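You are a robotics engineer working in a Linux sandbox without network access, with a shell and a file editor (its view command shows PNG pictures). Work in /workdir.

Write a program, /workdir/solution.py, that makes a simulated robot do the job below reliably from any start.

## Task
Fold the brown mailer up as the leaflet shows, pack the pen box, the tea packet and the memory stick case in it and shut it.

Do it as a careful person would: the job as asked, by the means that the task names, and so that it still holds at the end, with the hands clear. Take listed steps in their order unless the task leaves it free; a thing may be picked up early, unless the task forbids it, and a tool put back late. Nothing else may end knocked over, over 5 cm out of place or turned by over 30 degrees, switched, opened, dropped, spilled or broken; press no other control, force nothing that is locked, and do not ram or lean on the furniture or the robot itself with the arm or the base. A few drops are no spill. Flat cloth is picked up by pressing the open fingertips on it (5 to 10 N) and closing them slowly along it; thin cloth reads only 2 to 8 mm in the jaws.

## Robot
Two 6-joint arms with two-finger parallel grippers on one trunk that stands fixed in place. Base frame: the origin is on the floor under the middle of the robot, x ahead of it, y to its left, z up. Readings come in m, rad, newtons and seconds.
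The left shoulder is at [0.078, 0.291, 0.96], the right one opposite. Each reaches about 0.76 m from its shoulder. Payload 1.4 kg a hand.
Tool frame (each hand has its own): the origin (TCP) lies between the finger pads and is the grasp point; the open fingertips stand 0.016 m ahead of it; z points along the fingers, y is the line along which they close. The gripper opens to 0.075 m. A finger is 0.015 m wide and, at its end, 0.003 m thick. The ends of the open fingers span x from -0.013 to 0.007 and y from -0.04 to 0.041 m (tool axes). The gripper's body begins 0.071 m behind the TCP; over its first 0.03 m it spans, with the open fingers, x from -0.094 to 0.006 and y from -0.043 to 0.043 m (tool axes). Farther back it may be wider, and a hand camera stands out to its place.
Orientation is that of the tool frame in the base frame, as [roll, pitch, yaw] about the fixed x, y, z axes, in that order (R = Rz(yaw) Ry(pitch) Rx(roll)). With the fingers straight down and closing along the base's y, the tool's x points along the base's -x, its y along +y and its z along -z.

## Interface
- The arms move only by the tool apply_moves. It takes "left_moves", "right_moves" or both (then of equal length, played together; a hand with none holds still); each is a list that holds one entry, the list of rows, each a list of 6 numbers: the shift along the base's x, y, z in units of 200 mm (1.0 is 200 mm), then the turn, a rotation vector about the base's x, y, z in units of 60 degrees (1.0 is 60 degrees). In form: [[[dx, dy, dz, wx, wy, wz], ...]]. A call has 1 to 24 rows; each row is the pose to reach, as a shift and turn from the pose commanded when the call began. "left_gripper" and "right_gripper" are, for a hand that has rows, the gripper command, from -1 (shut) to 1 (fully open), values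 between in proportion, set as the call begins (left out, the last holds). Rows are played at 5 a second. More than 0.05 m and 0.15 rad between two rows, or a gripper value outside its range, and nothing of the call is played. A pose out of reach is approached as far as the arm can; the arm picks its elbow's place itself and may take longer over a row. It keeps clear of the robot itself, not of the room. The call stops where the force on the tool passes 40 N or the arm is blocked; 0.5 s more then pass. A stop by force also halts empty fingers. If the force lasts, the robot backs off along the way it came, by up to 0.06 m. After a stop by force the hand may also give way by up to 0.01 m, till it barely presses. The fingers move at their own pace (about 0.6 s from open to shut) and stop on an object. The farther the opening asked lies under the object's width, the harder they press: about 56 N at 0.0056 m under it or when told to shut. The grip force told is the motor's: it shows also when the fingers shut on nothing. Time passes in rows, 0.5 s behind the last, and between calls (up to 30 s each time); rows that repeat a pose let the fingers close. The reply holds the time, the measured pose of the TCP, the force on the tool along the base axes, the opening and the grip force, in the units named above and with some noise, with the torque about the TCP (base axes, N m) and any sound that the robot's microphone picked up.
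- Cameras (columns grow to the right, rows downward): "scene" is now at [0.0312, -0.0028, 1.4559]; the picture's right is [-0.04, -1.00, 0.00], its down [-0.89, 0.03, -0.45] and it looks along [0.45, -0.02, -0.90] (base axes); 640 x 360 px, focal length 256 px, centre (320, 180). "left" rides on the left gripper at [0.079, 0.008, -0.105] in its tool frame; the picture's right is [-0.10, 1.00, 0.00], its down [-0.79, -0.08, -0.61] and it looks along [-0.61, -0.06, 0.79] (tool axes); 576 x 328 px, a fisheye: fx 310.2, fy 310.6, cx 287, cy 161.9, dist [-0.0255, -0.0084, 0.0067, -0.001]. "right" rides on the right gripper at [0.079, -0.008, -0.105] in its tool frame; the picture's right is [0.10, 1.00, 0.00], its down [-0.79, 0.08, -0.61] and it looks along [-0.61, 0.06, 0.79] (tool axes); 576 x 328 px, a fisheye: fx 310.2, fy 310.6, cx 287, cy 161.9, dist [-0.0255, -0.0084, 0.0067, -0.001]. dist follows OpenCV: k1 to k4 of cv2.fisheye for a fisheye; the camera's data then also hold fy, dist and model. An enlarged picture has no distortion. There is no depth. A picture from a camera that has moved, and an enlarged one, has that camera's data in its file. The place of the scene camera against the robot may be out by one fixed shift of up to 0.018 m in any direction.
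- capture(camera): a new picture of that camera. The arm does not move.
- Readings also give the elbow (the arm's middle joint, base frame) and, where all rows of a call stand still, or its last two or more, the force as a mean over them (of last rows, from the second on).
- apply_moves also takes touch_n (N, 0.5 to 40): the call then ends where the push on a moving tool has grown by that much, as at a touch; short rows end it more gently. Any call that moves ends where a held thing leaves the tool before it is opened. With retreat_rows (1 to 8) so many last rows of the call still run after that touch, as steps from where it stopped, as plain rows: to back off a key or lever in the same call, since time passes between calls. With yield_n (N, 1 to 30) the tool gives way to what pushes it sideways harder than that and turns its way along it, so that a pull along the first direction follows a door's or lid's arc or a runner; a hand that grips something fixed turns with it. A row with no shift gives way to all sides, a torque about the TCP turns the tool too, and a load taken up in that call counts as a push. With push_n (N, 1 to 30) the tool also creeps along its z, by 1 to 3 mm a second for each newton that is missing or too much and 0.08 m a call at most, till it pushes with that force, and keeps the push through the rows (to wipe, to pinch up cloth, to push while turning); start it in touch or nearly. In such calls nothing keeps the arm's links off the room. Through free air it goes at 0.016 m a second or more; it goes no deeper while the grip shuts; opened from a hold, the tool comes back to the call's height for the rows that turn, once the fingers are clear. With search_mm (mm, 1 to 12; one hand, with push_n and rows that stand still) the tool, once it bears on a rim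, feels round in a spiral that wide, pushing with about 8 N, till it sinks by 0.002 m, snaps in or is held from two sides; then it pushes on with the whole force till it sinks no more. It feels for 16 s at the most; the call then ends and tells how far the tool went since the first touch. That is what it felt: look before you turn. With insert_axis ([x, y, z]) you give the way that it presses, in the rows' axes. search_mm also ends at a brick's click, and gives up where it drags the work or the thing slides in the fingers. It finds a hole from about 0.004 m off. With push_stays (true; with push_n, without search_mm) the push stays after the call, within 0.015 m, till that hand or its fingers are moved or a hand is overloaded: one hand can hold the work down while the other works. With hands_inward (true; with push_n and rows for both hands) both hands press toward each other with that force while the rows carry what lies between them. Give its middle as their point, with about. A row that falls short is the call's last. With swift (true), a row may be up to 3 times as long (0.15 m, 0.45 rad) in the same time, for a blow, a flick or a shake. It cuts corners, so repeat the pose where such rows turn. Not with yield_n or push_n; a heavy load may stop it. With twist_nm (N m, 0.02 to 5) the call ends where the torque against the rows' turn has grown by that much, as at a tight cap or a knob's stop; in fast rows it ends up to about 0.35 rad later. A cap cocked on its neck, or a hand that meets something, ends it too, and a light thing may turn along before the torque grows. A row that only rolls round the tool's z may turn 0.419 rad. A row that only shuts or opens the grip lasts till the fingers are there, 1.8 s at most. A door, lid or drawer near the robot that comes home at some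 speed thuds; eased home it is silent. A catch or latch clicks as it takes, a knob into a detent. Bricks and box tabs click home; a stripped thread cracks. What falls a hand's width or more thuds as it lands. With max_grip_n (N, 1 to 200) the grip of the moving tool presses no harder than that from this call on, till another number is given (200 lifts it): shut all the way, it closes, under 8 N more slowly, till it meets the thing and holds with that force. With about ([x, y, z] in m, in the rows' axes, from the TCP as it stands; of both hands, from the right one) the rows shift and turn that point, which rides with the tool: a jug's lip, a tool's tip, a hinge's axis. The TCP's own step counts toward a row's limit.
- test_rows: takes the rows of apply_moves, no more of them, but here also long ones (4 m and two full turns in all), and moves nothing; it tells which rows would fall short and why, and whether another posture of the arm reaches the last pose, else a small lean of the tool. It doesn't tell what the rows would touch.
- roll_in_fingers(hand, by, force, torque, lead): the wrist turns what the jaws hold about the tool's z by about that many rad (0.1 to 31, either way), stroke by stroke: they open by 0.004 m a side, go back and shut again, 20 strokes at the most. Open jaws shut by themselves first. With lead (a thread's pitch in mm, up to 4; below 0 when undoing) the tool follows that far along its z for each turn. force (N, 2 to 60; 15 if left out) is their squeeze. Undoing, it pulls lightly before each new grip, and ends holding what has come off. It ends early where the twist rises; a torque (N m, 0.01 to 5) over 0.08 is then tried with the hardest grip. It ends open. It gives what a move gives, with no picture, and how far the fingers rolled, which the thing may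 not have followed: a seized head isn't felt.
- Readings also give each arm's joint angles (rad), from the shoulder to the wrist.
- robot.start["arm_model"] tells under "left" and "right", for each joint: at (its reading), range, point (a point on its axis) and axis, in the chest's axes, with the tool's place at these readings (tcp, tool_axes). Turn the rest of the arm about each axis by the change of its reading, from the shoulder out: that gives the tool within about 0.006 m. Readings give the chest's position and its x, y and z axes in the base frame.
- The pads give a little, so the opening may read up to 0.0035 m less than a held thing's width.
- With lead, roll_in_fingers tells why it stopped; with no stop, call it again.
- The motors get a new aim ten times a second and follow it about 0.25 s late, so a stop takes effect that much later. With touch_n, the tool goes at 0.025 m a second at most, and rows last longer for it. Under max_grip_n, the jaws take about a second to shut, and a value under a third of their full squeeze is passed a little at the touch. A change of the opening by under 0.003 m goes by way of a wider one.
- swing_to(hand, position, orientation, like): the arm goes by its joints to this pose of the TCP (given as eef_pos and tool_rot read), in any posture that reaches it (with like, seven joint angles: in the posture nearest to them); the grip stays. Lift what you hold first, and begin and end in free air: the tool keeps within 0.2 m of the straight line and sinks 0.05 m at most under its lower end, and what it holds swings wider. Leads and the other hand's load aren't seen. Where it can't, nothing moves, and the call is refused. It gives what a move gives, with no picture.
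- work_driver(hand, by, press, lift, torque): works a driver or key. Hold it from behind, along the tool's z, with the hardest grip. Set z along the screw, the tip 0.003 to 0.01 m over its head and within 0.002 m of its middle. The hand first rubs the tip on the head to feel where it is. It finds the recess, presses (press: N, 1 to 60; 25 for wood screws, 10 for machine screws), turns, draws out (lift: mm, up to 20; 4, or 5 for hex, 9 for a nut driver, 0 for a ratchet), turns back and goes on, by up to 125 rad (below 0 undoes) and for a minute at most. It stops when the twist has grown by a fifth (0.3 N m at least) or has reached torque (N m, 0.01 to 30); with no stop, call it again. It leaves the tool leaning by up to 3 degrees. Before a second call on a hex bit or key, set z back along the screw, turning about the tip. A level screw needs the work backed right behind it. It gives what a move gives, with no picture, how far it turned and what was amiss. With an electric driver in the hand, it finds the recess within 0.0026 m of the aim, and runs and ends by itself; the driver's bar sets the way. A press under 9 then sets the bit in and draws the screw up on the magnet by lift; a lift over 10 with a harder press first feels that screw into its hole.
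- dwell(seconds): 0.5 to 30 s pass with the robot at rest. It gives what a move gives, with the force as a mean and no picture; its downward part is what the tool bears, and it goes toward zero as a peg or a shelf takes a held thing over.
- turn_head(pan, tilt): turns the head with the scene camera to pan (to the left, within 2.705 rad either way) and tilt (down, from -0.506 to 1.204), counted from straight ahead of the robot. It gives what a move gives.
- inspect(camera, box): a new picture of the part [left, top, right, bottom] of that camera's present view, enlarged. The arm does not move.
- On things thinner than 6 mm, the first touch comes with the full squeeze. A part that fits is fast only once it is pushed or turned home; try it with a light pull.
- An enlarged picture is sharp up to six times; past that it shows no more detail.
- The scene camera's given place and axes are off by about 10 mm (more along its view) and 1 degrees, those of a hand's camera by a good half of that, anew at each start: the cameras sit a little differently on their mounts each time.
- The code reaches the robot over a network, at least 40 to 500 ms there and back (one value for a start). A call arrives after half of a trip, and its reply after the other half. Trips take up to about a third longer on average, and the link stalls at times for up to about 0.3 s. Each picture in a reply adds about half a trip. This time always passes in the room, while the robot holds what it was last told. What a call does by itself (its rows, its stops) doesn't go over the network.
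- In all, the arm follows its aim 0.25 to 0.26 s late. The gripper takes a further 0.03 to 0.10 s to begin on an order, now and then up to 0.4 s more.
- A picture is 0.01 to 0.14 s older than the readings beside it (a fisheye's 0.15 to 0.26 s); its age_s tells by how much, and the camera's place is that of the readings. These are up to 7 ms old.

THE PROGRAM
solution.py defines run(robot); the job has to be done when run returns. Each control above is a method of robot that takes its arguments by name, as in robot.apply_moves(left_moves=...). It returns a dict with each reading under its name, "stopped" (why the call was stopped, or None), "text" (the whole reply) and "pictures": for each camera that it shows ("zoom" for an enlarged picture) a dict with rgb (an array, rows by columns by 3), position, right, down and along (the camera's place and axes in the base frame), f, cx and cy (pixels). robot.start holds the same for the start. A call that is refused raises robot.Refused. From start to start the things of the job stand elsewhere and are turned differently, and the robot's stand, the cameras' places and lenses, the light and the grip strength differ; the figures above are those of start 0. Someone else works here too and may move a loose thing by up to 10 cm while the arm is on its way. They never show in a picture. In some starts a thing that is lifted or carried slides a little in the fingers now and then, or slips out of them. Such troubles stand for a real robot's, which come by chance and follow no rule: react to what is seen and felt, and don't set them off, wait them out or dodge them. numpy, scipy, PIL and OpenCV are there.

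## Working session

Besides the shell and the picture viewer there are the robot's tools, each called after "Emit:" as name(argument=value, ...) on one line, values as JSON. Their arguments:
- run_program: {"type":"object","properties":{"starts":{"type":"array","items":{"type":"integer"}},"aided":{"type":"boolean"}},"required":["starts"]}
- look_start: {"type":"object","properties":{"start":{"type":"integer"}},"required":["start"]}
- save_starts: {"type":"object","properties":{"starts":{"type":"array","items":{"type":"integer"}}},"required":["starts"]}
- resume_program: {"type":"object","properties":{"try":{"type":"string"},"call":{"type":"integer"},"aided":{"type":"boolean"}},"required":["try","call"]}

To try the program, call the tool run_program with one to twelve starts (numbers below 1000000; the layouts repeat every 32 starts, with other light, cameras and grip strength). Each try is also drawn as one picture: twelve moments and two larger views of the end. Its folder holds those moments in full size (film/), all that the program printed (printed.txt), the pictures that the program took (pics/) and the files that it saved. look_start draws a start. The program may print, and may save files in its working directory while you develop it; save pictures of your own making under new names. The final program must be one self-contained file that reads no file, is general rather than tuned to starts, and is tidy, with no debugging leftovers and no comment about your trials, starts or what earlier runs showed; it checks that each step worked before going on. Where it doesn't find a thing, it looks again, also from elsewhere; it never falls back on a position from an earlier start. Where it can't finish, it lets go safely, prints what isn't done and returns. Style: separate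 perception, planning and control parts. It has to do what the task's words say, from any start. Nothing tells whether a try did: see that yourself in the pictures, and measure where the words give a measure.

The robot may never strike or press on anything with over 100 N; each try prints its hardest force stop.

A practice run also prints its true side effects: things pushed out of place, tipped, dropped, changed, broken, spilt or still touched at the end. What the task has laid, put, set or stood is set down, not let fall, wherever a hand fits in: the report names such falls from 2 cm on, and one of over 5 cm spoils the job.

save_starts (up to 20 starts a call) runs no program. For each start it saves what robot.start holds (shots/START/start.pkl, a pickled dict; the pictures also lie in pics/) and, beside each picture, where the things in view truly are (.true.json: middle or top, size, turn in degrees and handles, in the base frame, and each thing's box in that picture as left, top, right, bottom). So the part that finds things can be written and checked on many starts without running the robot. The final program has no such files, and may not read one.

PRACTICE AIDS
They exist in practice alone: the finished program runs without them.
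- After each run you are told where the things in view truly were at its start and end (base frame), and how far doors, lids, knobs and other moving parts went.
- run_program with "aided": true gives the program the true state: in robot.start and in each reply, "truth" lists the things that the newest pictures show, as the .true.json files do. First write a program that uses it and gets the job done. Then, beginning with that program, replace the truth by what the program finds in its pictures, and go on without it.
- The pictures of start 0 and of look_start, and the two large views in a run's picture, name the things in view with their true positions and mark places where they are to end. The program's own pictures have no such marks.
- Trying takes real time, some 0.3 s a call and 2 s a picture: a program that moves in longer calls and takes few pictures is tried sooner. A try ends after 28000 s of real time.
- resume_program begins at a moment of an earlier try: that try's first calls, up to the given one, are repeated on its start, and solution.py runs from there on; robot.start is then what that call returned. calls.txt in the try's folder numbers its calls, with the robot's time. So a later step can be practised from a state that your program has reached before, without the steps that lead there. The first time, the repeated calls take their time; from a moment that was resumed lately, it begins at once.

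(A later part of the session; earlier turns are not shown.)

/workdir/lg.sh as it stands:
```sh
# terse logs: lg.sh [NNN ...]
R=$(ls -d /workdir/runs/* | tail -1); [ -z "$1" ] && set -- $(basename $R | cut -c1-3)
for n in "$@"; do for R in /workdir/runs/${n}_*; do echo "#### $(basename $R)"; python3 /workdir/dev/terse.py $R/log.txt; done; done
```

Emit:
run_program(starts=[21,8,1,31,10,11], aided=true)

```text
start 21: the program ran to its end; ended at 775 s after 364 calls; force stops 0; side effects: none; picture: runs/081_start21/film.png
truly, at the start (base frame, m): brown mailer middle [0.467, 0.327, 0.741], turned -76.0 degrees; pen box middle [0.345, 0.013, 0.748], turned 104.0 degrees; brown mailer inside top [0.471, 0.328, 0.743], turned -76.0 degrees; tea packet middle [0.501, -0.125, 0.748], turned 71.0 degrees; memory stick case middle [0.631, -0.142, 0.748], turned 3.0 degrees; brown mailer front wall middle [0.381, 0.306, 0.741], turned to 0.0 degrees (shut 90.0, open 0.0); brown mailer right front ear middle [0.409, 0.193, 0.741], turned to -0.0 degrees (shut 90.0, open 0.0); brown mailer right outer wall middle [0.498, 0.199, 0.741], turned to -0.0 degrees (shut 90.0, open 0.0); brown mailer right wall top middle [0.508, 0.161, 0.741], turned to 0.0 degrees (shut 90.0, open 0.0); brown mailer left front ear middle [0.355, 0.42, 0.741], turned to -0.0 degrees (shut 90.0, open 0.0); brown mailer right inner wall middle [0.516, 0.124, 0.741], turned to 0.0 degrees (shut 90.0, open 0.0); brown mailer back wall middle [0.555, 0.348, 0.741], turned to -0.0 degrees (shut 90.0, open 0.0); brown mailer right back ear middle [0.58, 0.235, 0.741], turned to 0.0 degrees (shut 90.0, open 0.0); brown mailer left outer wall middle [0.437, 0.455, 0.741], turned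 to -0.0 degrees (shut 90.0, open 0.0); brown mailer left wall top middle [0.427, 0.493, 0.741], turned to 0.0 degrees (shut 90.0, open 0.0); brown mailer left back ear middle [0.526, 0.461, 0.741], turned to 0.0 degrees (shut 90.0, open 0.0)
truly, at the end (base frame, m): brown mailer middle [0.447, 0.031, 0.741], turned -92.0 degrees; pen box middle [0.445, 0.039, 0.751], turned 87.0 degrees; brown mailer inside top [0.451, 0.031, 0.743], turned -92.0 degrees; tea packet middle [0.447, 0.045, 0.767], turned 87.0 degrees; memory stick case middle [0.489, 0.039, 0.763], turned 87.0 degrees; brown mailer left front ear middle [0.421, 0.125, 0.775], turned to 89.5 degrees (shut 90.0, open 0.0); brown mailer left wall top middle [0.451, 0.124, 0.813], turned to 81.7 degrees (shut 90.0, open 0.0); brown mailer left outer wall middle [0.451, 0.127, 0.777], turned to 89.7 degrees (shut 90.0, open 0.0); brown mailer left inner wall middle [0.451, 0.12, 0.779], turned to 97.6 degrees (shut 90.0, open 0.0); brown mailer left lid wing middle [0.462, 0.115, 0.784], turned to 89.2 degrees (shut 90.0, open 0.0); brown mailer left back ear middle [0.485, 0.122, 0.778], turned to 89.5 degrees (shut 90.0, open 0.0); brown mailer right wall top middle [0.443, -0.062, 0.813], turned to 86.6 degrees (shut 90.0, open 0.0); brown mailer right front ear middle [0.414, -0.06, 0.775], turned to 89.5 degrees (shut 90.0, open 0.0); brown mailer right outer wall middle [0.443, -0.065, 0.777], turned to 89.6 degrees (shut 90.0, open 0.0); brown mailer front wall middle [0.394, 0.033, 0.777], turned to 90.6 degrees (shut 90.0, open 0.0); brown mailer right inner wall middle [0.444, -0.058, 0.778], turned to 92.8 degrees (shut 90.0, open 0.0)
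truly, parts that move: brown mailer front wall turns from 90 (shut) to 0 (open) degrees: 0 at the start, -0.1 to 156.5 on the way, 90.6 at the end; brown mailer right front ear turns from 90 (shut) to 0 (open) degrees: -0 at the start, -62 to 172 on the way, 89.5 at the end; brown mailer right outer wall turns from 90 (shut) to 0 (open) degrees: -0 at the start, -0 to 90.5 on the way, 89.6 at the end; brown mailer right wall top turns from 90 (shut) to 0 (open) degrees: 0 at the start, -0.2 to 99.2 on the way, 86.6 at the end; brown mailer left front ear turns from 90 (shut) to 0 (open) degrees: -0 at the start, -62 to 172 on the way, 89.5 at the end; brown mailer right inner wall turns from 90 (shut) to 0 (open) degrees: 0 at the start, -0.2 to 108.8 on the way, 92.8 at the end; brown mailer back wall turns from 90 (shut) to 0 (open) degrees: -0 at the start, -0 to 88.4 on the way, 83.1 at the end; brown mailer right back ear turns from 90 (shut) to 0 (open) degrees: 0 at the start, 0 to 164.5 on the way, 89.8 at the end

start 8: the program ran to its end; ended at 850 s after 384 calls; force stops 0; side effects: none; picture: runs/081_start8/film.png
truly, at the start (base frame, m): brown mailer middle [0.448, 0.187, 0.741], turned -122.0 degrees; pen box middle [0.441, -0.287, 0.748], turned 172.0 degrees; brown mailer inside top [0.451, 0.184, 0.743], turned -122.0 degrees; tea packet middle [0.48, -0.15, 0.748], turned -90.0 degrees; memory stick case middle [0.649, -0.281, 0.748], turned -174.0 degrees; brown mailer right front ear middle [0.311, 0.135, 0.741], turned to -0.0 degrees (shut 90.0, open 0.0); brown mailer right outer wall middle [0.378, 0.075, 0.741], turned to -0.0 degrees (shut 90.0, open 0.0); brown mailer right wall top middle [0.357, 0.043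, 0.741], turned to 0.0 degrees (shut 90.0, open 0.0); brown mailer right inner wall middle [0.336, 0.01, 0.741], turned to 0.0 degrees (shut 90.0, open 0.0); brown mailer right back ear middle [0.46, 0.041, 0.741], turned to 0.0 degrees (shut 90.0, open 0.0); brown mailer front wall middle [0.373, 0.234, 0.741], turned to 0.0 degrees (shut 90.0, open 0.0); brown mailer back wall middle [0.524, 0.139, 0.741], turned to -0.0 degrees (shut 90.0, open 0.0); brown mailer right lid wing middle [0.538, -0.002, 0.741], turned to 0.0 degrees (shut 90.0, open 0.0); brown mailer left front ear middle [0.436, 0.332, 0.741], turned to -0.0 degrees (shut 90.0, open 0.0); brown mailer lid middle [0.598, 0.092, 0.741], turned to -0.0 degrees (shut 90.0, open 0.0); brown mailer left outer wall middle [0.518, 0.298, 0.741], turned to -0.0 degrees (shut 90.0, open 0.0)
truly, at the end (base frame, m): brown mailer middle [0.421, 0.07, 0.741], turned -99.0 degrees; pen box middle [0.412, 0.069, 0.751], turned -99.0 degrees; brown mailer inside top [0.425, 0.069, 0.743], turned -99.0 degrees; tea packet middle [0.41, 0.068, 0.767], turned -96.0 degrees; memory stick case middle [0.456, 0.078, 0.751], turned -99.0 degrees; brown mailer left front ear middle [0.405, 0.166, 0.776], turned to 89.5 degrees (shut 90.0, open 0.0); brown mailer left wall top middle [0.435, 0.162, 0.813], turned to 89.0 degrees (shut 90.0, open 0.0); brown mailer left outer wall middle [0.436, 0.165, 0.777], turned to 89.6 degrees (shut 90.0, open 0.0); brown mailer left inner wall middle [0.435, 0.158, 0.778], turned to 90.5 degrees (shut 90.0, open 0.0); brown mailer left lid wing middle [0.444, 0.152, 0.784], turned to 89.2 degrees (shut 90.0, open 0.0); brown mailer left back ear middle [0.468, 0.156, 0.778],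 turned to 89.4 degrees (shut 90.0, open 0.0); brown mailer front wall middle [0.368, 0.078, 0.777], turned to 89.6 degrees (shut 90.0, open 0.0); brown mailer tuck flap middle [0.375, 0.077, 0.776], turned to 80.7 degrees (shut 90.0, open 0.0); brown mailer lid middle [0.43, 0.069, 0.81], turned to 98.2 degrees (shut 90.0, open 0.0); red t-shirt middle [0.53, 0.678, 0.77]; brown mailer right wall top middle [0.407, -0.022, 0.812], turned to 91.7 degrees (shut 90.0, open 0.0)
truly, parts that move: brown mailer right front ear turns from 90 (shut) to 0 (open) degrees: -0 at the start, -67.1 to 172 on the way, 89.5 at the end; brown mailer right outer wall turns from 90 (shut) to 0 (open) degrees: -0 at the start, -0 to 90.5 on the way, 89.6 at the end; brown mailer right wall top turns from 90 (shut) to 0 (open) degrees: 0 at the start, -0.2 to 99 on the way, 91.7 at the end; brown mailer right inner wall turns from 90 (shut) to 0 (open) degrees: 0 at the start, 0 to 105.9 on the way, 87.7 at the end; brown mailer right back ear turns from 90 (shut) to 0 (open) degrees: 0 at the start, 0 to 168 on the way, 89.4 at the end; brown mailer front wall turns from 90 (shut) to 0 (open) degrees: 0 at the start, -0.1 to 158 on the way, 89.6 at the end; brown mailer back wall turns from 90 (shut) to 0 (open) degrees: -0 at the start, -0.1 to 88.7 on the way, 84.3 at the end; brown mailer right lid wing turns from 90 (shut) to 0 (open) degrees: 0 at the start, 0 to 94.7 on the way, 89.2 at the end
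Stopped: shutting the lid: right hand out of reach, approached as far as the arm can: row 1 (row 1: the arm would meet the other arm; short by 0.005 m and 0.017 rad). Not done: shut

start 1: the program ran to its end; ended at 730 s after 341 calls; force stops 0; side effects: none; picture: runs/081_start1/film.png
truly, at the start (base frame, m): brown mailer middle [0.323, 0.083, 0.741], turned -93.0 degrees; pen box middle [0.316, -0.385, 0.748], turned -179.0 degrees; brown mailer inside top [0.327, 0.083, 0.743], turned -93.0 degrees; tea packet middle [0.38, -0.25, 0.748], turned -90.0 degrees; memory stick case middle [0.522, -0.243, 0.748], turned 29.0 degrees; brown mailer front wall middle [0.234, 0.087, 0.741], turned to 0.0 degrees (shut 90.0, open 0.0); brown mailer right front ear middle [0.23, -0.029, 0.741], turned to -0.0 degrees (shut 90.0, open 0.0); brown mailer right outer wall middle [0.318, -0.048, 0.741], turned to -0.0 degrees (shut 90.0, open 0.0); brown mailer right wall top middle [0.316, -0.087, 0.741], turned to 0.0 degrees (shut 90.0, open 0.0); brown mailer right back ear middle [0.406, -0.037, 0.741], turned to 0.0 degrees (shut 90.0, open 0.0); brown mailer back wall middle [0.413, 0.079, 0.741], turned to -0.0 degrees (shut 90.0, open 0.0); brown mailer right inner wall middle [0.314, -0.125, 0.741], turned to 0.0 degrees (shut 90.0, open 0.0); brown mailer left front ear middle [0.241, 0.203, 0.741], turned to -0.0 degrees (shut 90.0, open 0.0); brown mailer left outer wall middle [0.329, 0.215, 0.741], turned to -0.0 degrees (shut 90.0, open 0.0); brown mailer left back ear middle [0.417, 0.196, 0.741], turned to 0.0 degrees (shut 90.0, open 0.0); brown mailer left wall top middle [0.331, 0.253, 0.741], turned to 0.0 degrees (shut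 90.0, open 0.0)
truly, at the end (base frame, m): brown mailer middle [0.431, 0.026, 0.741], turned -97.0 degrees; pen box middle [0.423, 0.036, 0.751], turned -100.0 degrees; brown mailer inside top [0.435, 0.026, 0.743], turned -97.0 degrees; tea packet middle [0.419, 0.034, 0.767], turned -104.0 degrees; memory stick case middle [0.409, 0.038, 0.783], turned 83.0 degrees; red t-shirt middle [0.43, 0.578, 0.77]; brown mailer left front ear middle [0.412, 0.122, 0.775], turned to 89.5 degrees (shut 90.0, open 0.0); brown mailer left wall top middle [0.442, 0.119, 0.813], turned to 84.9 degrees (shut 90.0, open 0.0); brown mailer left outer wall middle [0.442, 0.122, 0.777], turned to 89.6 degrees (shut 90.0, open 0.0); brown mailer left inner wall middle [0.441, 0.115, 0.778], turned to 94.5 degrees (shut 90.0, open 0.0); brown mailer left lid wing middle [0.451, 0.11, 0.786], turned to 89.1 degrees (shut 90.0, open 0.0); brown mailer left back ear middle [0.476, 0.115, 0.778], turned to 89.6 degrees (shut 90.0, open 0.0); brown mailer right wall top middle [0.42, -0.066, 0.813], turned to 85.5 degrees (shut 90.0, open 0.0); brown mailer right front ear middle [0.391, -0.062, 0.775], turned to 89.5 degrees (shut 90.0, open 0.0); brown mailer right outer wall middle [0.42, -0.069, 0.777], turned to 89.6 degrees (shut 90.0, open 0.0); brown mailer front wall middle [0.378, 0.033, 0.777], turned to 90.3 degrees (shut 90.0, open 0.0)
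truly, parts that move: brown mailer front wall turns from 90 (shut) to 0 (open) degrees: 0 at the start, 0 to 150.6 on the way, 90.3 at the end; brown mailer right front ear turns from 90 (shut) to 0 (open) degrees: -0 at the start, -41.8 to 172 on the way, 89.5 at the end; brown mailer right outer wall turns from 90 (shut) to 0 (open) degrees: -0 at the start, -0 to 90.5 on the way, 89.6 at the end; brown mailer right wall top turns from 90 (shut) to 0 (open) degrees: 0 at the start, -0.2 to 92.1 on the way, 85.5 at the end; brown mailer right back ear turns from 90 (shut) to 0 (open) degrees: 0 at the start, 0 to 158.4 on the way, 89.7 at the end; brown mailer back wall turns from 90 (shut) to 0 (open) degrees: -0 at the start, -0.2 to 88 on the way, 83.1 at the end; brown mailer right inner wall turns from 90 (shut) to 0 (open) degrees: 0 at the start, 0 to 110.7 on the way, 93.9 at the end; brown mailer left front ear turns from 90 (shut) to 0 (open) degrees: -0 at the start, -41.8 to 172 on the way, 89.5 at the end

start 31: the program ran to its end; ended at 774 s after 347 calls; force stops 0; side effects: none; picture: runs/081_start31/film.png
truly, at the start (base frame, m): brown mailer middle [0.388, 0.276, 0.741], turned -99.0 degrees; pen box middle [0.354, -0.153, 0.748], turned 30.0 degrees; brown mailer inside top [0.392, 0.275, 0.743], turned -99.0 degrees; tea packet middle [0.603, -0.153, 0.748], turned 172.0 degrees; memory stick case middle [0.564, -0.033, 0.748], turned -86.0 degrees; brown mailer right outer wall middle [0.368, 0.146, 0.741], turned to -0.0 degrees (shut 90.0, open 0.0); brown mailer right front ear middle [0.283, 0.174, 0.741], turned to -0.0 degrees (shut 90.0, open 0.0); brown mailer right wall top middle [0.362, 0.107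, 0.741], turned to 0.0 degrees (shut 90.0, open 0.0); brown mailer front wall middle [0.3, 0.289, 0.741], turned to 0.0 degrees (shut 90.0, open 0.0); brown mailer right back ear middle [0.457, 0.147, 0.741], turned to 0.0 degrees (shut 90.0, open 0.0); brown mailer right inner wall middle [0.356, 0.07, 0.741], turned to 0.0 degrees (shut 90.0, open 0.0); brown mailer back wall middle [0.476, 0.262, 0.741], turned to -0.0 degrees (shut 90.0, open 0.0); brown mailer right lid wing middle [0.546, 0.139, 0.741], turned to 0.0 degrees (shut 90.0, open 0.0); brown mailer left front ear middle [0.319, 0.404, 0.741], turned to -0.0 degrees (shut 90.0, open 0.0); brown mailer left outer wall middle [0.408, 0.406, 0.741], turned to -0.0 degrees (shut 90.0, open 0.0); brown mailer lid middle [0.563, 0.249, 0.741], turned to -0.0 degrees (shut 90.0, open 0.0)
truly, at the end (base frame, m): brown mailer middle [0.431, 0.031, 0.741], turned -97.0 degrees; pen box middle [0.426, 0.035, 0.751], turned 80.0 degrees; brown mailer inside top [0.435, 0.031, 0.743], turned -97.0 degrees; tea packet middle [0.423, 0.043, 0.767], turned -101.0 degrees; memory stick case middle [0.417, 0.039, 0.783], turned -100.0 degrees; brown mailer left front ear middle [0.412, 0.127, 0.775], turned to 89.5 degrees (shut 90.0, open 0.0); brown mailer left wall top middle [0.442, 0.123, 0.813], turned to 83.3 degrees (shut 90.0, open 0.0); brown mailer left outer wall middle [0.442, 0.127, 0.777], turned to 89.6 degrees (shut 90.0, open 0.0); brown mailer left inner wall middle [0.441, 0.12, 0.778], turned to 96.0 degrees (shut 90.0, open 0.0); brown mailer left lid wing middle [0.451, 0.114, 0.786], turned to 89.1 degrees (shut 90.0, open 0.0); brown mailer left back ear middle [0.476, 0.119, 0.778],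 turned to 89.4 degrees (shut 90.0, open 0.0); brown mailer right wall top middle [0.421, -0.061, 0.813], turned to 86.4 degrees (shut 90.0, open 0.0); brown mailer right front ear middle [0.391, -0.057, 0.775], turned to 89.5 degrees (shut 90.0, open 0.0); brown mailer right outer wall middle [0.42, -0.064, 0.777], turned to 89.6 degrees (shut 90.0, open 0.0); brown mailer front wall middle [0.378, 0.037, 0.777], turned to 90.4 degrees (shut 90.0, open 0.0); brown mailer tuck flap middle [0.385, 0.037, 0.78], turned to 82.1 degrees (shut 90.0, open 0.0)
truly, parts that move: brown mailer right outer wall turns from 90 (shut) to 0 (open) degrees: -0 at the start, -0 to 90.5 on the way, 89.6 at the end; brown mailer right front ear turns from 90 (shut) to 0 (open) degrees: -0 at the start, -63.2 to 172 on the way, 89.5 at the end; brown mailer right wall top turns from 90 (shut) to 0 (open) degrees: 0 at the start, -0.2 to 99.4 on the way, 86.4 at the end; brown mailer front wall turns from 90 (shut) to 0 (open) degrees: 0 at the start, 0 to 156.8 on the way, 90.4 at the end; brown mailer right back ear turns from 90 (shut) to 0 (open) degrees: 0 at the start, 0 to 166.1 on the way, 89.8 at the end; brown mailer right inner wall turns from 90 (shut) to 0 (open) degrees: 0 at the start, -0.1 to 107 on the way, 93 at the end; brown mailer back wall turns from 90 (shut) to 0 (open) degrees: -0 at the start, -0.1 to 87.9 on the way, 83.1 at the end; brown mailer right lid wing turns from 90 (shut) to 0 (open) degrees: 0 at the start, 0 to 92.7 on the way, 89.1 at the end

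start 10: the program ran to its end; ended at 704 s after 329 calls; force stops 0; side effects: none; picture: runs/081_start10/film.png
truly, at the start (base frame, m): brown mailer middle [0.404, 0.165, 0.741], turned -57.0 degrees; pen box middle [0.353, -0.32, 0.748], turned -161.0 degrees; brown mailer inside top [0.408, 0.167, 0.743], turned -57.0 degrees; tea packet middle [0.428, -0.207, 0.748], turned -90.0 degrees; memory stick case middle [0.584, -0.254, 0.748], turned 159.0 degrees; brown mailer front wall middle [0.329, 0.117, 0.741], turned to 0.0 degrees (shut 90.0, open 0.0); brown mailer left front ear middle [0.267, 0.216, 0.741], turned to -0.0 degrees (shut 90.0, open 0.0); brown mailer right front ear middle [0.393, 0.02, 0.741], turned to -0.0 degrees (shut 90.0, open 0.0); brown mailer left outer wall middle [0.333, 0.276, 0.741], turned to -0.0 degrees (shut 90.0, open 0.0); brown mailer right outer wall middle [0.475, 0.055, 0.741], turned to -0.0 degrees (shut 90.0, open 0.0); brown mailer right inner wall middle [0.517, -0.01, 0.741], turned to 0.0 degrees (shut 90.0, open 0.0); brown mailer right wall top middle [0.496, 0.022, 0.741], turned to 0.0 degrees (shut 90.0, open 0.0); brown mailer back wall middle [0.48, 0.214, 0.741], turned to -0.0 degrees (shut 90.0, open 0.0); brown mailer left wall top middle [0.312, 0.309, 0.741], turned to 0.0 degrees (shut 90.0, open 0.0); brown mailer left back ear middle [0.415, 0.311, 0.741], turned to 0.0 degrees (shut 90.0, open 0.0); brown mailer right back ear middle [0.541, 0.115, 0.741], turned to 0.0 degrees (shut 90.0, open 0.0)
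truly, at the end (base frame, m): brown mailer middle [0.437, 0.023, 0.741], turned -85.0 degrees; pen box middle [0.431, 0.025, 0.751], turned -83.0 degrees; brown mailer inside top [0.441, 0.024, 0.743], turned -85.0 degrees; tea packet middle [0.435, 0.014, 0.767], turned -84.0 degrees; memory stick case middle [0.481, 0.037, 0.763], turned -85.0 degrees; red t-shirt middle [0.48, 0.628, 0.77]; brown mailer left wall top middle [0.429, 0.116, 0.813], turned to 80.4 degrees (shut 90.0, open 0.0); brown mailer left front ear middle [0.399, 0.113, 0.776], turned to 89.5 degrees (shut 90.0, open 0.0); brown mailer left outer wall middle [0.429, 0.119, 0.777], turned to 89.7 degrees (shut 90.0, open 0.0); brown mailer left inner wall middle [0.429, 0.112, 0.779], turned to 99.0 degrees (shut 90.0, open 0.0); brown mailer left lid wing middle [0.44, 0.109, 0.786], turned to 89.1 degrees (shut 90.0, open 0.0); brown mailer left back ear middle [0.463, 0.119, 0.778], turned to 89.7 degrees (shut 90.0, open 0.0); brown mailer right front ear middle [0.416, -0.072, 0.776], turned to 89.5 degrees (shut 90.0, open 0.0); brown mailer right wall top middle [0.446, -0.069, 0.813], turned to 82.6 degrees (shut 90.0, open 0.0); brown mailer right outer wall middle [0.446, -0.072, 0.777], turned to 89.6 degrees (shut 90.0, open 0.0); brown mailer right inner wall middle [0.445, -0.065, 0.778], turned to 96.8 degrees (shut 90.0, open 0.0)
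truly, parts that move: brown mailer front wall turns from 90 (shut) to 0 (open) degrees: 0 at the start, 0 to 157 on the way, 89.3 at the end; brown mailer left front ear turns from 90 (shut) to 0 (open) degrees: -0 at the start, -63.9 to 172 on the way, 89.5 at the end; brown mailer right front ear turns from 90 (shut) to 0 (open) degrees: -0 at the start, -63.9 to 172 on the way, 89.5 at the end; brown mailer left outer wall turns from 90 (shut) to 0 (open) degrees: -0 at the start, -0 to 90.5 on the way, 89.7 at the end; brown mailer right outer wall turns from 90 (shut) to 0 (open) degrees: -0 at the start, -0 to 90.5 on the way, 89.6 at the end; brown mailer right inner wall turns from 90 (shut) to 0 (open) degrees: 0 at the start, 0 to 110.4 on the way, 96.8 at the end; brown mailer right wall top turns from 90 (shut) to 0 (open) degrees: 0 at the start, -0.2 to 98.8 on the way, 82.6 at the end; brown mailer back wall turns from 90 (shut) to 0 (open) degrees: -0 at the start, -0.2 to 88.4 on the way, 82.6 at the end

start 11: the program ran to its end; ended at 544 s after 267 calls; force stops 1, the hardest at 40 N; side effects: none; picture: runs/081_start11/film.png
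truly, at the start (base frame, m): brown mailer middle [0.36, 0.206, 0.741], turned -107.0 degrees; pen box middle [0.327, -0.261, 0.748], turned -61.0 degrees; brown mailer inside top [0.364, 0.205, 0.743], turned -107.0 degrees; tea packet middle [0.444, -0.232, 0.748], turned 101.0 degrees; memory stick case middle [0.566, -0.162, 0.748], turned -119.0 degrees; brown mailer right front ear middle [0.241, 0.121, 0.741], turned to -0.0 degrees (shut 90.0, open 0.0); brown mailer right outer wall middle [0.321, 0.08, 0.741], turned to -0.0 degrees (shut 90.0, open 0.0); brown mailer right wall top middle [0.31, 0.043, 0.741], turned to 0.0 degrees (shut 90.0, open 0.0); brown mailer right inner wall middle [0.298, 0.007, 0.741], turned to 0.0 degrees (shut 90.0, open 0.0); brown mailer front wall middle [0.275, 0.232, 0.741], turned to -0.0 degrees (shut 90.0, open 0.0); brown mailer right back ear middle [0.41, 0.069, 0.741], turned to 0.0 degrees (shut 90.0, open 0.0); brown mailer back wall middle [0.445, 0.179, 0.741], turned to -0.0 degrees (shut 90.0, open 0.0); brown mailer left front ear middle [0.31, 0.343, 0.741], turned to -0.0 degrees (shut 90.0, open 0.0); brown mailer right lid wing middle [0.496, 0.048, 0.741], turned to 0.0 degrees (shut 90.0, open 0.0); brown mailer left outer wall middle [0.399, 0.331, 0.741], turned to -0.0 degrees (shut 90.0, open 0.0); brown mailer lid middle [0.529, 0.154, 0.741], turned to -0.0 degrees (shut 90.0, open 0.0)
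truly, at the end (base frame, m): brown mailer middle [0.435, 0.246, 0.741], turned -81.0 degrees; pen box middle [0.358, -0.322, 0.748], turned -61.0 degrees; brown mailer inside top [0.439, 0.247, 0.743], turned -81.0 degrees; tea packet middle [0.467, -0.318, 0.748], turned 110.0 degrees; memory stick case middle [0.547, -0.176, 0.748], turned -118.0 degrees; brown mailer left front ear middle [0.391, 0.33, 0.775], turned to 96.9 degrees (shut 90.0, open 0.0); brown mailer left lid wing middle [0.485, 0.367, 0.864], turned to 1.1 degrees (shut 90.0, open 0.0); brown mailer left inner wall middle [0.401, 0.452, 0.742], turned to 0.1 degrees (shut 90.0, open 0.0); brown mailer left wall top middle [0.407, 0.414, 0.742], turned to 0.2 degrees (shut 90.0, open 0.0); brown mailer left outer wall middle [0.414, 0.376, 0.742], turned to 0.0 degrees (shut 90.0, open 0.0); brown mailer left back ear middle [0.454, 0.342, 0.778], turned to 93.8 degrees (shut 90.0, open 0.0); brown mailer front wall middle [0.383, 0.238, 0.777], turned to 91.0 degrees (shut 90.0, open 0.0); brown mailer tuck flap middle [0.513, 0.259, 0.948], turned to 0.0 degrees (shut 90.0, open 0.0); brown mailer lid middle [0.503, 0.258, 0.864], turned to -0.4 degrees (shut 90.0, open 0.0); brown mailer back wall middle [0.493, 0.256, 0.777], turned to 83.3 degrees (shut 90.0, open 0.0); brown mailer right wall top middle [0.45, 0.155, 0.813], turned to 86.5 degrees (shut 90.0, open 0.0)
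truly, parts that move: brown mailer right front ear turns from 90 (shut) to 0 (open) degrees: -0 at the start, -73.3 to 172 on the way, 89.7 at the end; brown mailer right outer wall turns from 90 (shut) to 0 (open) degrees: -0 at the start, -0 to 90.4 on the way, 89.6 at the end; brown mailer right wall top turns from 90 (shut) to 0 (open) degrees: 0 at the start, -0.2 to 99 on the way, 86.5 at the end; brown mailer right inner wall turns from 90 (shut) to 0 (open) degrees: 0 at the start, 0 to 108.4 on the way, 92.9 at the end; brown mailer front wall turns from 90 (shut) to 0 (open) degrees: -0 at the start, -0 to 160 on the way, 91 at the end; brown mailer right back ear turns from 90 (shut) to 0 (open) degrees: 0 at the start, 0 to 172 on the way, 89.6 at the end; brown mailer back wall turns from 90 (shut) to 0 (open) degrees: -0 at the start, -0.1 to 87.2 on the way, 83.3 at the end; brown mailer left front ear turns from 90 (shut) to 0 (open) degrees: -0 at the start, -73.3 to 172 on the way, 96.9 at the end
Stopped: folding the left outer wall: the jaws missed the card. Not done: fold left side, pack, bend tuck, bend wings, shut
```

```bash
cd /workdir; sh lg.sh; grep -h "pin:5" runs/081_*/moves.txt | cut -c1-110
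```

```text
#### 081_start1
M[-6.6 1.4] [0. 0.] [sur:11] t? [mroo:22] M[-4.5 -1.9] [ 2.2 -3. ] [pbla:42] Rbe87 Lbe88/89 [fbear:76] FW23/24 FW85/85 [ffwal:104] Rfe101/97 Lfe96/95 [ffear:132] Row46/45 [crsid:148] BW85/85 BW85/85 click*2 Row89 BW83 [frsid:196] Low46 click*2 Low89/90 BW83 [flsid:230] off-8/-9 t?
  !! 252 put_in:9 stopped in row 10 (right hand): the held thing left the tool; 
  HITCH 252 stopped in row 10 (right hand): the held thing left the tool; 
t? [pac:285] lid1 tuck48/47 [btuc:308] lid33 tuck48/47 Lw85/86 Rw85/86 [bwin:319] lid56 tuck67/97 lid57 tuck61 [shu:341]
END FW=90 BW=83 Lw=89 lid=96 Rw=89 tuck=83 p[-9 -9 11] t[ -6 -13 27] m[ -9 -23 43]
#### 081_start10
M[-5.7 8.3] [0. 0.]
11 things p@353,-320 e-9,12,-1 t@428,-207 e-10,11,0 m@584,-254 e-8,8,1
[sur:11]
13 things t@428,-207 e-14,11,-6
22 things p@353,-320 e-9,12,-1 t@475,-305 e-11,11,1 m@584,-254 e-8,8,1
[mroo:22] M[-3.6 1.9] [ 1. -5.8] [pbla:42] Rbe105 Lbe92/94 [fbear:74] FW24/25 FW89/88 [ffwal:102] Rfe100/95 Lfe99/94 [ffear:130] Row49/45 [crsid:146] BW86/86 BW86/86 click*2 Row89 BW82 [frsid:194] Low48 click*2 Low89/90 BW83 [flsid:228] off-2/-3
  !! 250 put_in:9 stopped in row 3 (right hand): the held thing left the tool; 
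  HITCH 250 stopped in row 3 (right hand): the held thing left the tool; 
m? [pac:284] lid0 tuck46 [btuc:298] lid35 tuck47/44 Lw90/87 Rw89/87 [bwin:308] lid56 tuck56 lid57 tuck59 [shu:329]
END FW=89 BW=83 Lw=89 lid=96 tuck=82 Rw=89 p[-3 -6 11] t[ 9 -3 27] m[-10 45 23]
#### 081_start11
M[-6.6 16.9] [0. 0.]
11 things p@327,-261 e-11,20,-1 t@444,-232 e-14,19,1 m@566,-162 e-10,15,-3
[sur:11]
13 things t@444,-232 e-14,19,1
22 things p@327,-261 e-11,20,-1 t@467,-313 e-15,20,-1 m@566,-162 e-10,15,-3
m?
33 things p@327,-261 e-11,20,-1 t@467,-313 e-15,20,-1 m@547,-176 e-9,15,-4
[mroo:33] M[-4. 1.9] [-0.3 -6. ] [pbla:59] Rbe102 Lbe93/94 [fbear:93] FW17/19
  !! 112 raise_front_wall:6 stopped in row 2 (right hand): the force on the tool passed its limit at 40 N ; the 
FW90/90 [ffwal:122] Rfe100/93 Lfe84/86 [ffear:150]
  HITCH 155 the jaws missed the card
Row0/0 Row44/43 [crsid:176] BW83/84 BW86/87 BW86/87 click*2
  !! 229 let_go:4 left hand out of reach: row 1 (row 1: the arm can't take that pose from this posture; short by 0.0 m and 0.07 rad)
  !! 232 rest:6 left hand out of reach: row 2 (row 2: the arm would meet the robot's body; short by 0.026 m and 0.07 rad)
Row89 BW82 [frsid:234]
  HITCH 238 the jaws missed the card
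Low0/0
  HITCH 247 the jaws missed the card
Low0/0
  HITCH 258 the jaws missed the card
Low1/0
Stopped: folding the left outer wall: the jaws missed the card. Not done: fold left side, pack, bend tuck, bend wings, shut
END FW=91 BW=83 Lfe=97 Rw=-1 Low=0 lid=-0 Lwt=0 Liw=0 Lbe=94 Lw=1 tuck=0 p[ 549 -165 8] t[562 -57 8] m[434 45 8]
#### 081_start21
M[-4. 8.7] [0. 0.] [sur:11] p?
24 things t@501,-125 e-9,11,1
[mroo:49] M[-4.2 0.7] [ 1.2 -6. ] [pbla:75] Rbe90 Lbe95/96 [fbear:109] FW23/23 FW88/87 [ffwal:137] Rfe100/96 Lfe100/96 [ffear:165] Row46/45 [crsid:181] BW87/87 BW87/87 click*2 Row89/90 BW83 [frsid:229] Low48 click*2 Low89/90 BW83 [flsid:263] off7/6 [pac:309] lid0 tuck49 [btuc:332] lid35 tuck50/47 Lw87/87 Rw87/87 [bwin:342] lid55 tuck64/99 lid57 tuck65 [shu:364]
END FW=91 BW=83 Lw=89 Rw=89 lid=98 tuck=80 p[-8 -2 11] t[-14 0 27] m[-9 42 23]
#### 081_start31
M[-1.8 -0.7] [0. 0.] [sur:11] [mroo:33] M[-2.2 -2.6] [ 0.5 -3.6] [pbla:59] Rbe103 Lbe92/92 [fbear:93] FW20/24 (107 q0.97 e-3,-3  @393,47,-91 T2) FW88/88 [ffwal:121] Rfe102/96 Lfe95/96 [ffear:149] Row47/45 [crsid:165] BW87/87 BW87/87 click*2 Row89 BW83 [frsid:213] Low48 click*2 Low89/90 BW83 [flsid:247] p? off-2/-3 [pac:291] lid1 tuck48 [btuc:314] lid34 tuck50/47 Lw86/86 Rw93/86 [bwin:325] lid54 tuck67/98 lid56 tuck67/82 [shu:347]
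END FW=90 BW=83 Rw=89 lid=97 Lw=89 tuck=82 p[-3 -5 11] t[-11 -9 27] m[ -6 -15 43]
#### 081_start8
M[-0.6 6.1] [0. 0.] [sur:11]
22 things p@441,-287 e-11,10,0 t@494,-203 e-10,8,-1 m@649,-281 e-11,4,0
[mroo:22] M[-3.1 1.3] [-1. -5.8] [pbla:42] Rbe102 Lbe94/95 [fbear:76] FW23/24 FW89/89 [ffwal:104] Rfe101/96 Lfe93/95 [ffear:132] Row47/46 [crsid:148] BW86/86 BW86/86 click*2 Row89 BW84 [frsid:197] Low48 click*2 Low89/90 BW84 [flsid:231] off-14/-14
264 things m@649,-281 e-15,-4,-4
[pac:275] lid-1 tuck49 [btuc:289] lid31/22 tuck52/48 Lw74/79 Rw41/40 (299 q0.73 e0,-0  @423,68,-98) lid31/26 tuck53/47 Lw43/49 Rw41/40
  !! 315 wings_in:18 left hand out of reach: row 1 (row 1: joint 4 at its end (1 is at the shoulder); short by 0.015 m and 0.017 rad)
  !! 316 wings_in:18 left hand out of reach: row 1 (row 1: joint 4 at its end (1 is at the shoulder); short by 0.008 m and 0.017 rad)
  !! 317 wings_in:18 left hand out of reach: row 1 (row 1: joint 4 at its end (1 is at the shoulder); short by 0.006 m and 0.017 rad)
  !! 318 wings_in:18 left hand out of reach: row 1 (row 1: joint 4 at its end (1 is at the shoulder); short by 0.007 m and 0.017 rad)
  HITCH 318 left hand out of reach, approached as far as the arm can: row 1 (row 1: joint 4 at its end (1 is at the should
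lid31/31 tuck47/47 Lw84/85 Rw88 [bwin:323]
  !! 328 tuck_in:24 right hand out of reach: row 2 (row 2: the arm would meet the other arm; short by 0.006 m and 0.035 rad)
  !! 329 tuck_in:24 right hand out of reach: row 1 (row 1: the arm would meet the other arm; short by 0.007 m and 0.035 rad)
  !! 330 tuck_in:24 right hand out of reach: row 1 (row 1: the arm would meet the other arm; short by 0.005 m and 0.035 rad)
  !! 331 tuck_in:24 right hand out of reach: row 1 (row 1: the arm would meet the other arm; short by 0.005 m and 0.017 rad)
  HITCH 331 right hand out of reach, approached as far as the arm can: row 1 (row 1: the arm would meet the other arm; sho
lid47/46 tuck47/48 lid53/73 tuck66/98
  !! 352 press_lid:8 right hand out of reach: row 2 (row 2: joint 4 at its end (1 is at the shoulder); short by 0.007 m and 0.017 rad)
lid56/98 tuck45/81
  !! 361 press_lid:8 right hand out of reach: row 2 (row 2: joint 4 at its end (1 is at the shoulder); short by 0.01 m and 0.035 rad)
lid56/98 tuck45/81
  !! 368 press_lid:8 right hand out of reach: row 2 (row 2: joint 4 at its end (1 is at the shoulder); short by 0.009 m and 0.017 rad)
lid56/98 tuck45/81
  !! 375 press_lid:8 right hand out of reach: row 2 (row 2: joint 4 at its end (1 is at the shoulder); short by 0.01 m and 0.035 rad)
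lid56/98 tuck45/81
Stopped: shutting the lid: right hand out of reach, approached as far as the arm can: row 1 (row 1: the arm would meet the other arm; short by 0.005 m
END FW=90 BW=84 Rw=89 lid=98 tuck=81 Lw=89 p[ 2 -9 11] t[ 4 -11 27] m[-13 33 11]
45 pin:5 l[35  8 -2] F[  0.4  -0.1 -18.7] w0.2 R20  @391,43,-91
62 pin:5 r[36  9 -4] F[ -0.   -0.2 -19.3] w0.2 R20  @391,43,-91
79 pin:5 r[ 57 -82  -1] F[ -0.1  -0.2 -21.1] w0.2 R22  @390,43,-91
93 pin:5 l[31 20 -2] F[  0.3  -0.2 -20.7] w0.1 R22  @388,37,-91
151 pin:5 r[ 40 -10  -2] F[ -0.3  -0.1 -14.8] w0.0 R17 FW=84 @381,50,-90
45 pin:5 l[34 12  2] F[  0.   -0.2 -18.9] w0.0 R20  @401,36,-88
61 pin:5 r[34 10  4] F[  0.   -0.2 -19. ] w0.1 R19  @401,36,-88
77 pin:5 r[ 53 -81   6] F[  0.2  -0.2 -20.7] w0.1 R23  @401,36,-88
91 pin:5 l[29 23  2] F[  0.2  -0.3 -20.7] w0.0 R21  @393,36,-92
149 pin:5 r[ 35 -10   6] F[  0.4   0.  -14.1] w0.5 R17  @392,44,-92
62 pin:5 l[35 10  2] F[  0.3  -0.3 -18.5] w0.0 R20  @396,35,-90
79 pin:5 r[33  9  2] F[  0.5  -0.1 -18.5] w0.1 R20  @396,35,-89
96 pin:5 r[ 54 -85   6] F[  0.7   0.1 -20.3] w0.1 R22  @396,35,-90
110 pin:5 l[33 23  2] F[  0.5  -0.3 -20.1] w0.3 R20  @397,37,-88
179 pin:5 r[ 32 -13  11] F[  0.6   0.2 -14.7] w0.2 R18  @389,26,-87
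78 pin:5 l[34 10  2] F[  0.3  -0.2 -18.7] w0.4 R20  @409,42,-89
95 pin:5 r[34  9 -1] F[  0.3  -0.2 -18.9] w0.0 R20  @409,43,-89
112 pin:5 r[ 54 -83   3] F[  0.2  -0.  -21. ] w0.0 R23  @409,43,-89
126 pin:5 l[32 20  1] F[  0.1  -0.3 -20.6] w0.2 R21  @407,39,-90
184 pin:5 r[ 35 -10   4] F[  0.4   0.1 -14.3] w0.0 R17  @400,50,-90
62 pin:5 l[35  9  1] F[ -0.   -0.2 -19. ] w0.1 R20  @394,48,-89
79 pin:5 r[34  9 -2] F[  0.3  -0.2 -19.1] w0.1 R20  @394,49,-89
96 pin:5 r[ 56 -84   1] F[  0.1  -0.  -21.1] w0.1 R24  @394,49,-89
110 pin:5 l[30 19  0] F[  0.6  -0.2 -20.3] w0.0 R22  @393,47,-91
168 pin:5 r[ 39 -10   0] F[  0.   -0.2 -14.5] w0.0 R17 FW=88 @382,50,-91
45 pin:5 l[33 10  1] F[  0.4  -0.1 -18.7] w0.0 R22  @402,39,-91
62 pin:5 r[34  8 -1] F[  0.4  -0.1 -18.9] w0.2 R21  @402,39,-91
79 pin:5 r[ 56 -85   2] F[  0.1  -0.2 -20.6] w0.2 R23  @401,39,-91
93 pin:5 l[31 23  1] F[  0.2  -0.2 -20.8] w0.1 R22  @398,34,-91
151 pin:5 r[ 37 -11   4] F[  0.1   0.1 -14.6] w0.0 R17  @391,49,-89
```

```bash
cd /workdir && awk '($1>=108 && $1<=157) || ($1>=177 && $1<=240)' runs/081_start11/moves.txt | grep -v -E "rest:6|roll:(19|3)" | cut -c1-190
```

```text
108 pin:3 l[31 29 21] F[-2.8  0.3 -3.3] w0.3 R3  @397,37,-88
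109 pin:4 l[30 26  9] F[-3.2  0.8 -6. ] w0.3 R6 Lbe=85 @397,37,-88
110 pin:5 l[33 23  2] F[  0.5  -0.3 -20.1] w0.3 R20  @397,37,-88
113 raise_front_wall:6 r[  28 -134   12] F[-1.3  1.2 -4.2] w0.1 R5  @402,37,-88
115 raise_front_wall:12 r[ 31 -18  48] F[-0.6  3.4 -3.7] w0.1 R5 FW=132 Rbe=94 @402,37,-88
116 raise_front_wall:15 r[ 33 -11  39] F[ -1.    7.9 -11.9] w0.1 R13 Rfe=-18 FW=144 Lfe=-18 @402,37,-88
117 raise_front_wall:15 r[33 -8 32] F[ -1.2   8.7 -18.6] w0.1 R18 Rfe=-43 FW=152 Lfe=-43 @402,37,-88
118 raise_front_wall:15 r[32 -6 24] F[ -1.1   6.9 -20.4] w0.1 R22 Rfe=-73 FW=160 Lfe=-73 @402,37,-88
119 raise_front_wall:16 r[  31 -104   84] F[ 0.3 -0.2  1.3] w0.1 R2 Rfe=-37 FW=90 Lfe=-37 @402,37,-88
120 unpin:3 l[37 16 30] F[0.4 0.  3.4] w0.3 R2 Lbe=84 @400,38,-88
122 look q0.99 FW 90/90 e-5,1,-0.2  @400,38,-88
123 pinch_front_wall:3 l[ 55 -55  34] F[ 1.5 -2.4  5.6] w44.5 R2  @400,38,-88
124 pinch_front_wall:3 l[ 54 -55  32] F[ 2.2 -2.7  7. ] w2.0 R1 FW=94 Lfe=-14 @396,39,-86
125 pinch_front_wall:7 l[ 54 -57  29] F[  2.7  -0.7 -10.1] w2.0 R17 FW=92 Lfe=-12 @396,39,-86 T1
126 look q0.91 e-4,0,-0.3  @396,39,-86 T1
127 fold_front_ear:10 r[ 85 -86  48] F[-1.3  0.  -3.5] w0.1 R6 Rfe=-35 Lfe=-11 @396,39,-86
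129 fold_front_ear:11 r[ 56 -59  43] F[ 0.3 -5.8 -1.4] w0.1 R8 Rfe=172 FW=91 Lfe=-14 @389,35,-90
130 fold_front_ear:12 r[106 -29  86] F[1.  0.3 2.4] w0.1 R1 Rfe=94 @392,37,-89
132 let_go:3 l[ 57 -52  33] F[-0.5 -0.2 -2.3] w2.2 R8 Lfe=-12 @395,38,-87 T1
133 let_go:4 l[ 65 -58  20] F[ 2.3 -2.2  6.4] w30.1 R1 Lfe=-23 @395,38,-87
134 let_go:5 l[ 98 -59  66] F[ 3.4 -3.3  9.6] w30.1 R2  @395,38,-87
136 look q0.99 Rfe 100/93 e-5,2,-0.1  @395,38,-87
137 pinch_front_wall:3 r[ 48 -59  43] F[-0.5  1.1 -1.3] w45.4 R1  @395,38,-87
138 pinch_front_wall:3 r[ 47 -57  43] F[-0.3  0.8 -1. ] w2.3 R2 FW=93 @387,40,-84
139 pinch_front_wall:7 r[ 48 -60  40] F[  1.4  -0.  -11.3] w2.3 R15  @388,42,-86
140 look q0.93 e-4,2,-0.4  @388,42,-86
141 fold_front_ear:10 l[ 91 -90  36] F[-0.8  0.4  2. ] w0.0 R2 Lfe=-12 @388,42,-86
143 fold_front_ear:11 l[ 58 -57  36] F[ 1.9 -7.8  4.5] w0.0 R8 Lfe=165 @378,46,-81
144 fold_front_ear:12 l[111 -30  79] F[0.3 0.5 6.4] w0.0 R1 Lfe=102 @381,45,-83
146 let_go:3 r[ 46 -56  43] F[ 0.2  0.1 -0.8] w2.1 R1 Lfe=86 @382,45,-83
147 let_go:4 r[ 49 -59  40] F[-0.1  0.4 -0.5] w30.3 R0 FW=91 @382,45,-83
148 let_go:5 r[ 84 -60  85] F[0.6 0.1 1.8] w30.3 R1  @382,45,-83
150 look q0.99 Lfe 84/86 e-5,1,-0.7  @382,45,-83
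151 pinch_front_wall:3 l[ 28 -20  76] F[ -4.    0.  -13.1] w44.5 R19 FW=93 Lfe=91 @422,-9,-86
152 pinch_front_wall:3 l[ 27 -19  76] F[ -3.4  -0.3 -12.4] w44.5 R20  @423,-10,-86
153 pinch_front_wall:3 l[ 53 -56  29] F[ 1.3 -2.   5.2] w61.2 R2 FW=91 Lfe=86 @425,-11,-86
154 pinch_front_wall:3 l[ 53 -57  28] F[ 1.6 -2.   5.9] w0.0 R1  @425,-11,-86
155 pinch_front_wall:3 l[ 52 -56  28] F[ 1.9 -2.2  6.2] w61.3 R1  @425,-11,-86
156 withdraw:3 r[ 460 -172  169] F[0.  0.1 1.2] w30.3 R2 l[ 58 -57  20] F[ 2.5 -2.6  7.2] w61.3 R1  @425,-11,-86
157 withdraw:6 r[ 460 -173  169] F[0.  0.1 1.1] w42.0 R0 l[ 59 -56  20] F[ 2.7 -2.9  7.8] w73.0 R1  @425,-11,-86
177 pin:3 r[32 -8 17] F[ 0.1  0.8 -1.3] w0.2 R2  @389,25,-87
178 pin:4 r[32 -8 13] F[-2.9  3.5 -9.9] w0.2 R12  @389,26,-87
179 pin:5 r[ 32 -13  11] F[  0.6   0.2 -14.7] w0.2 R18  @389,26,-87
180 hold_back_wall_up:6 l[81 89 44] F[ 0.7  2.1 -7.8] w30.4 R9 Lbe=117 @389,26,-87
181 hold_back_wall_up:6 l[75 89 40] F[ 1.9  2.  -6.3] w30.4 R9 Lbe=125 @389,26,-87
182 hold_back_wall_up:6 l[96 90 10] F[-0.5  0.1  1. ] w45.4 R4 Lbe=94 @389,26,-87
183 hold_back_wall_up:6 l[89 88  9] F[0.8 0.3 1.7] w1.9 R1 Lbe=90 @389,26,-87
184 hold_back_wall_up:12 l[85 65 50] F[-0.6  5.3 -5. ] w2.0 R15 BW=57 @392,26,-89
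185 hold_back_wall_up:15 l[84 90 27] F[ 1.3 -1.2  1.7] w2.0 R3 BW=20 @392,26,-89
186 let_go:3 l[83 90 27] F[ 0.1 -0.   0.1] w2.0 R4  @392,26,-89
187 let_go:4 l[86 89 26] F[-0.3 -0.3  0.5] w30.0 R2  @392,26,-89
188 let_go:5 l[93 72 47] F[-0.2 -2.2  5. ] w30.0 R2  @392,26,-89
189 hold_back_wall_up:6 l[100  81  25] F[-1.1  0.5  2.6] w30.0 R4 Lbe=78 @392,26,-89
190 hold_back_wall_up:6 l[100  82  26] F[-1.1  0.5  2.5] w30.0 R5  @392,26,-89
191 hold_back_wall_up:6 l[99 88 25] F[-1.2 -0.3  0.9] w46.0 R1  @392,26,-89
192 hold_back_wall_up:6 l[90 85 24] F[0.5 0.1 1.5] w2.1 R3 BW=18 Lbe=90 @391,27,-87
193 hold_back_wall_up:12 l[85 47 52] F[-0.5  4.8 -4.8] w2.0 R11 BW=83 @394,27,-90
194 hold_back_wall_up:15 l[85 84 35] F[ 1.1 -1.   1.3] w2.0 R4 BW=34 @395,27,-90
195 let_go:3 l[84 86 35] F[ 0.  -0.2  0. ] w2.0 R5  @395,27,-90
196 let_go:4 l[89 80 29] F[-0.5 -0.2  1.9] w29.8 R1  @395,27,-90
197 let_go:5 l[92 73 57] F[-0.4 -0.6  3.9] w29.8 R2  @395,27,-90
198 hold_back_wall_up:6 l[100  73  31] F[-1.1  1.1  3.4] w29.8 R3 Lbe=80 @395,27,-90
199 hold_back_wall_up:6 l[101  72  30] F[-1.3  1.3  3.7] w29.8 R4  @395,27,-90
200 hold_back_wall_up:6 l[100  81  30] F[-1.4 -0.1  1.6] w46.0 R2  @395,27,-90
201 hold_back_wall_up:6 l[90 76 31] F[0.4 0.7 1.7] w2.1 R3 BW=30 Lbe=90 @394,29,-88
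202 hold_back_wall_up:12 l[87 40 45] F[ 0.4  1.8 -1.4] w2.0 R11 BW=83 @394,29,-88
203 hold_back_wall_up:18 l[84 33 37] F[  3.8  -2.2 -10.3] w2.2 R22 BW=84 @394,29,-88
204 unpin:3 r[ 34 -14  45] F[ 0.8 -0.7  2.3] w0.2 R1  @394,29,-88
206 look q0.92 BW 83/84 e-5,2,-0.8  @394,29,-88
207 tip_back_wall:1 l[81 24 36] F[  2.8   1.  -14.1] w1.9 R27 BW=87 @394,29,-88
208 look q0.95 BW 86/87 e-5,2,-0.7  @394,29,-88
209 look q0.93 BW 86/87 e-5,2,-0.8  @394,29,-88
210 roll:11 r[252   7  72] F[-1.8  1.  -3.5] w74.7 R5 Lbe=92 @394,31,-89
211 roll:13 r[113  -2 115] F[-1.7  0.8 -2.3] w75.1 R4 Row=90 Rwt=14 Riw=12 Lfe=104 @394,31,-89
212 roll:20 r[85 -3 73] F[-0.7  0.2 -2. ] w75.2 R2 Rwt=88 Riw=11 @394,31,-89
213 roll:20 r[73 -2 53] F[ 1.7  0.4 -2.3] w61.9 R3 Rwt=99 Riw=27 @394,31,-89
214 roll:20 r[84 -1 34] F[ 1.8  0.3 -1.5] w46.1 R1 Rfe=93 Riw=61 Rbe=93 @394,31,-89
215 roll:20 r[78 -2 31] F[ 3.5  1.6 -2.9] w28.4 R3 Rfe=89 Row=89 Rwt=98 Riw=64 Rbe=89 @394,31,-89
216 roll:27 r[78  7 25] F[ 1.   7.4 -8.2] w28.4 R9 Rwt=94 Riw=69 @395,31,-89
217 roll:28 r[82  8 28] F[-0.7  0.5 -0.2] w8.6 R2 Rwt=72 Riw=108 @396,31,-89
218 tip_back_wall:1 l[84 23 31] F[  2.5   1.3 -13.6] w2.0 R30  @396,31,-89
223 roll:40 r[85 12 15] F[ -0.5  10.8 -24.6] w10.8 R29  @396,31,-89
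224 roll:41 r[83 13 20] F[-0.3  1.6 -3. ] w10.9 R4  @396,31,-89
225 roll:42 r[91 25 26] F[ 0.6  1.  -0.5] w25.6 R1  @396,31,-89
226 roll:43 r[94  3 93] F[ 1.2 -1.7  3.4] w25.6 R2 Rwt=87 Riw=93 Lfe=106 Rw=-1 Lbe=93 @395,31,-89
228 let_go:3 l[79 32 43] F[-1.   2.3 -4.8] w2.0 R12 FW=88 Lfe=109 Lbe=95 @394,30,-90
230 let_go:4 l[77 34 39] F[ 1.1 -3.3 -0.6] w30.1 R13 FW=91 BW=83 Lfe=104 @396,29,-90
231 let_go:5 l[ 91 -33  46] F[  3.3 -11.9  17. ] w30.1 R3  @367,41,-84
234 look q0.98 Row 89/? BW 82/? e-5,3,-0.4  @366,42,-84
235 pinch_front_wall:3 r[ 31 -30  84] F[ -6.5   2.9 -16.3] w44.5 R16 Rbe=91 @391,96,-83
236 pinch_front_wall:3 r[ 31 -30  84] F[ -6.4   2.9 -16.2] w44.9 R16  @391,96,-83
237 pinch_front_wall:3 r[ 27 -29  75] F[ -4.9   1.9 -14. ] w60.3 R15  @402,117,-81
238 pinch_front_wall:3 r[ 27 -29  75] F[ -4.9   1.9 -13.9] w60.3 R16  @402,117,-81
239 withdraw:3 r[ 28 -26  79] F[-1.2  0.3 -1.7] w60.5 R3 l[399 -59 181] F[-0.3 -0.2 -2.3] w30.1 R1  @402,118,-81
240 withdraw:6 r[ 27 -28  78] F[-1.   0.5 -1.7] w72.8 R2 l[400 -58 181] F[-0.3 -0.2 -2.2] w42.0 R2 Rbe=89 @403,118,-81
```

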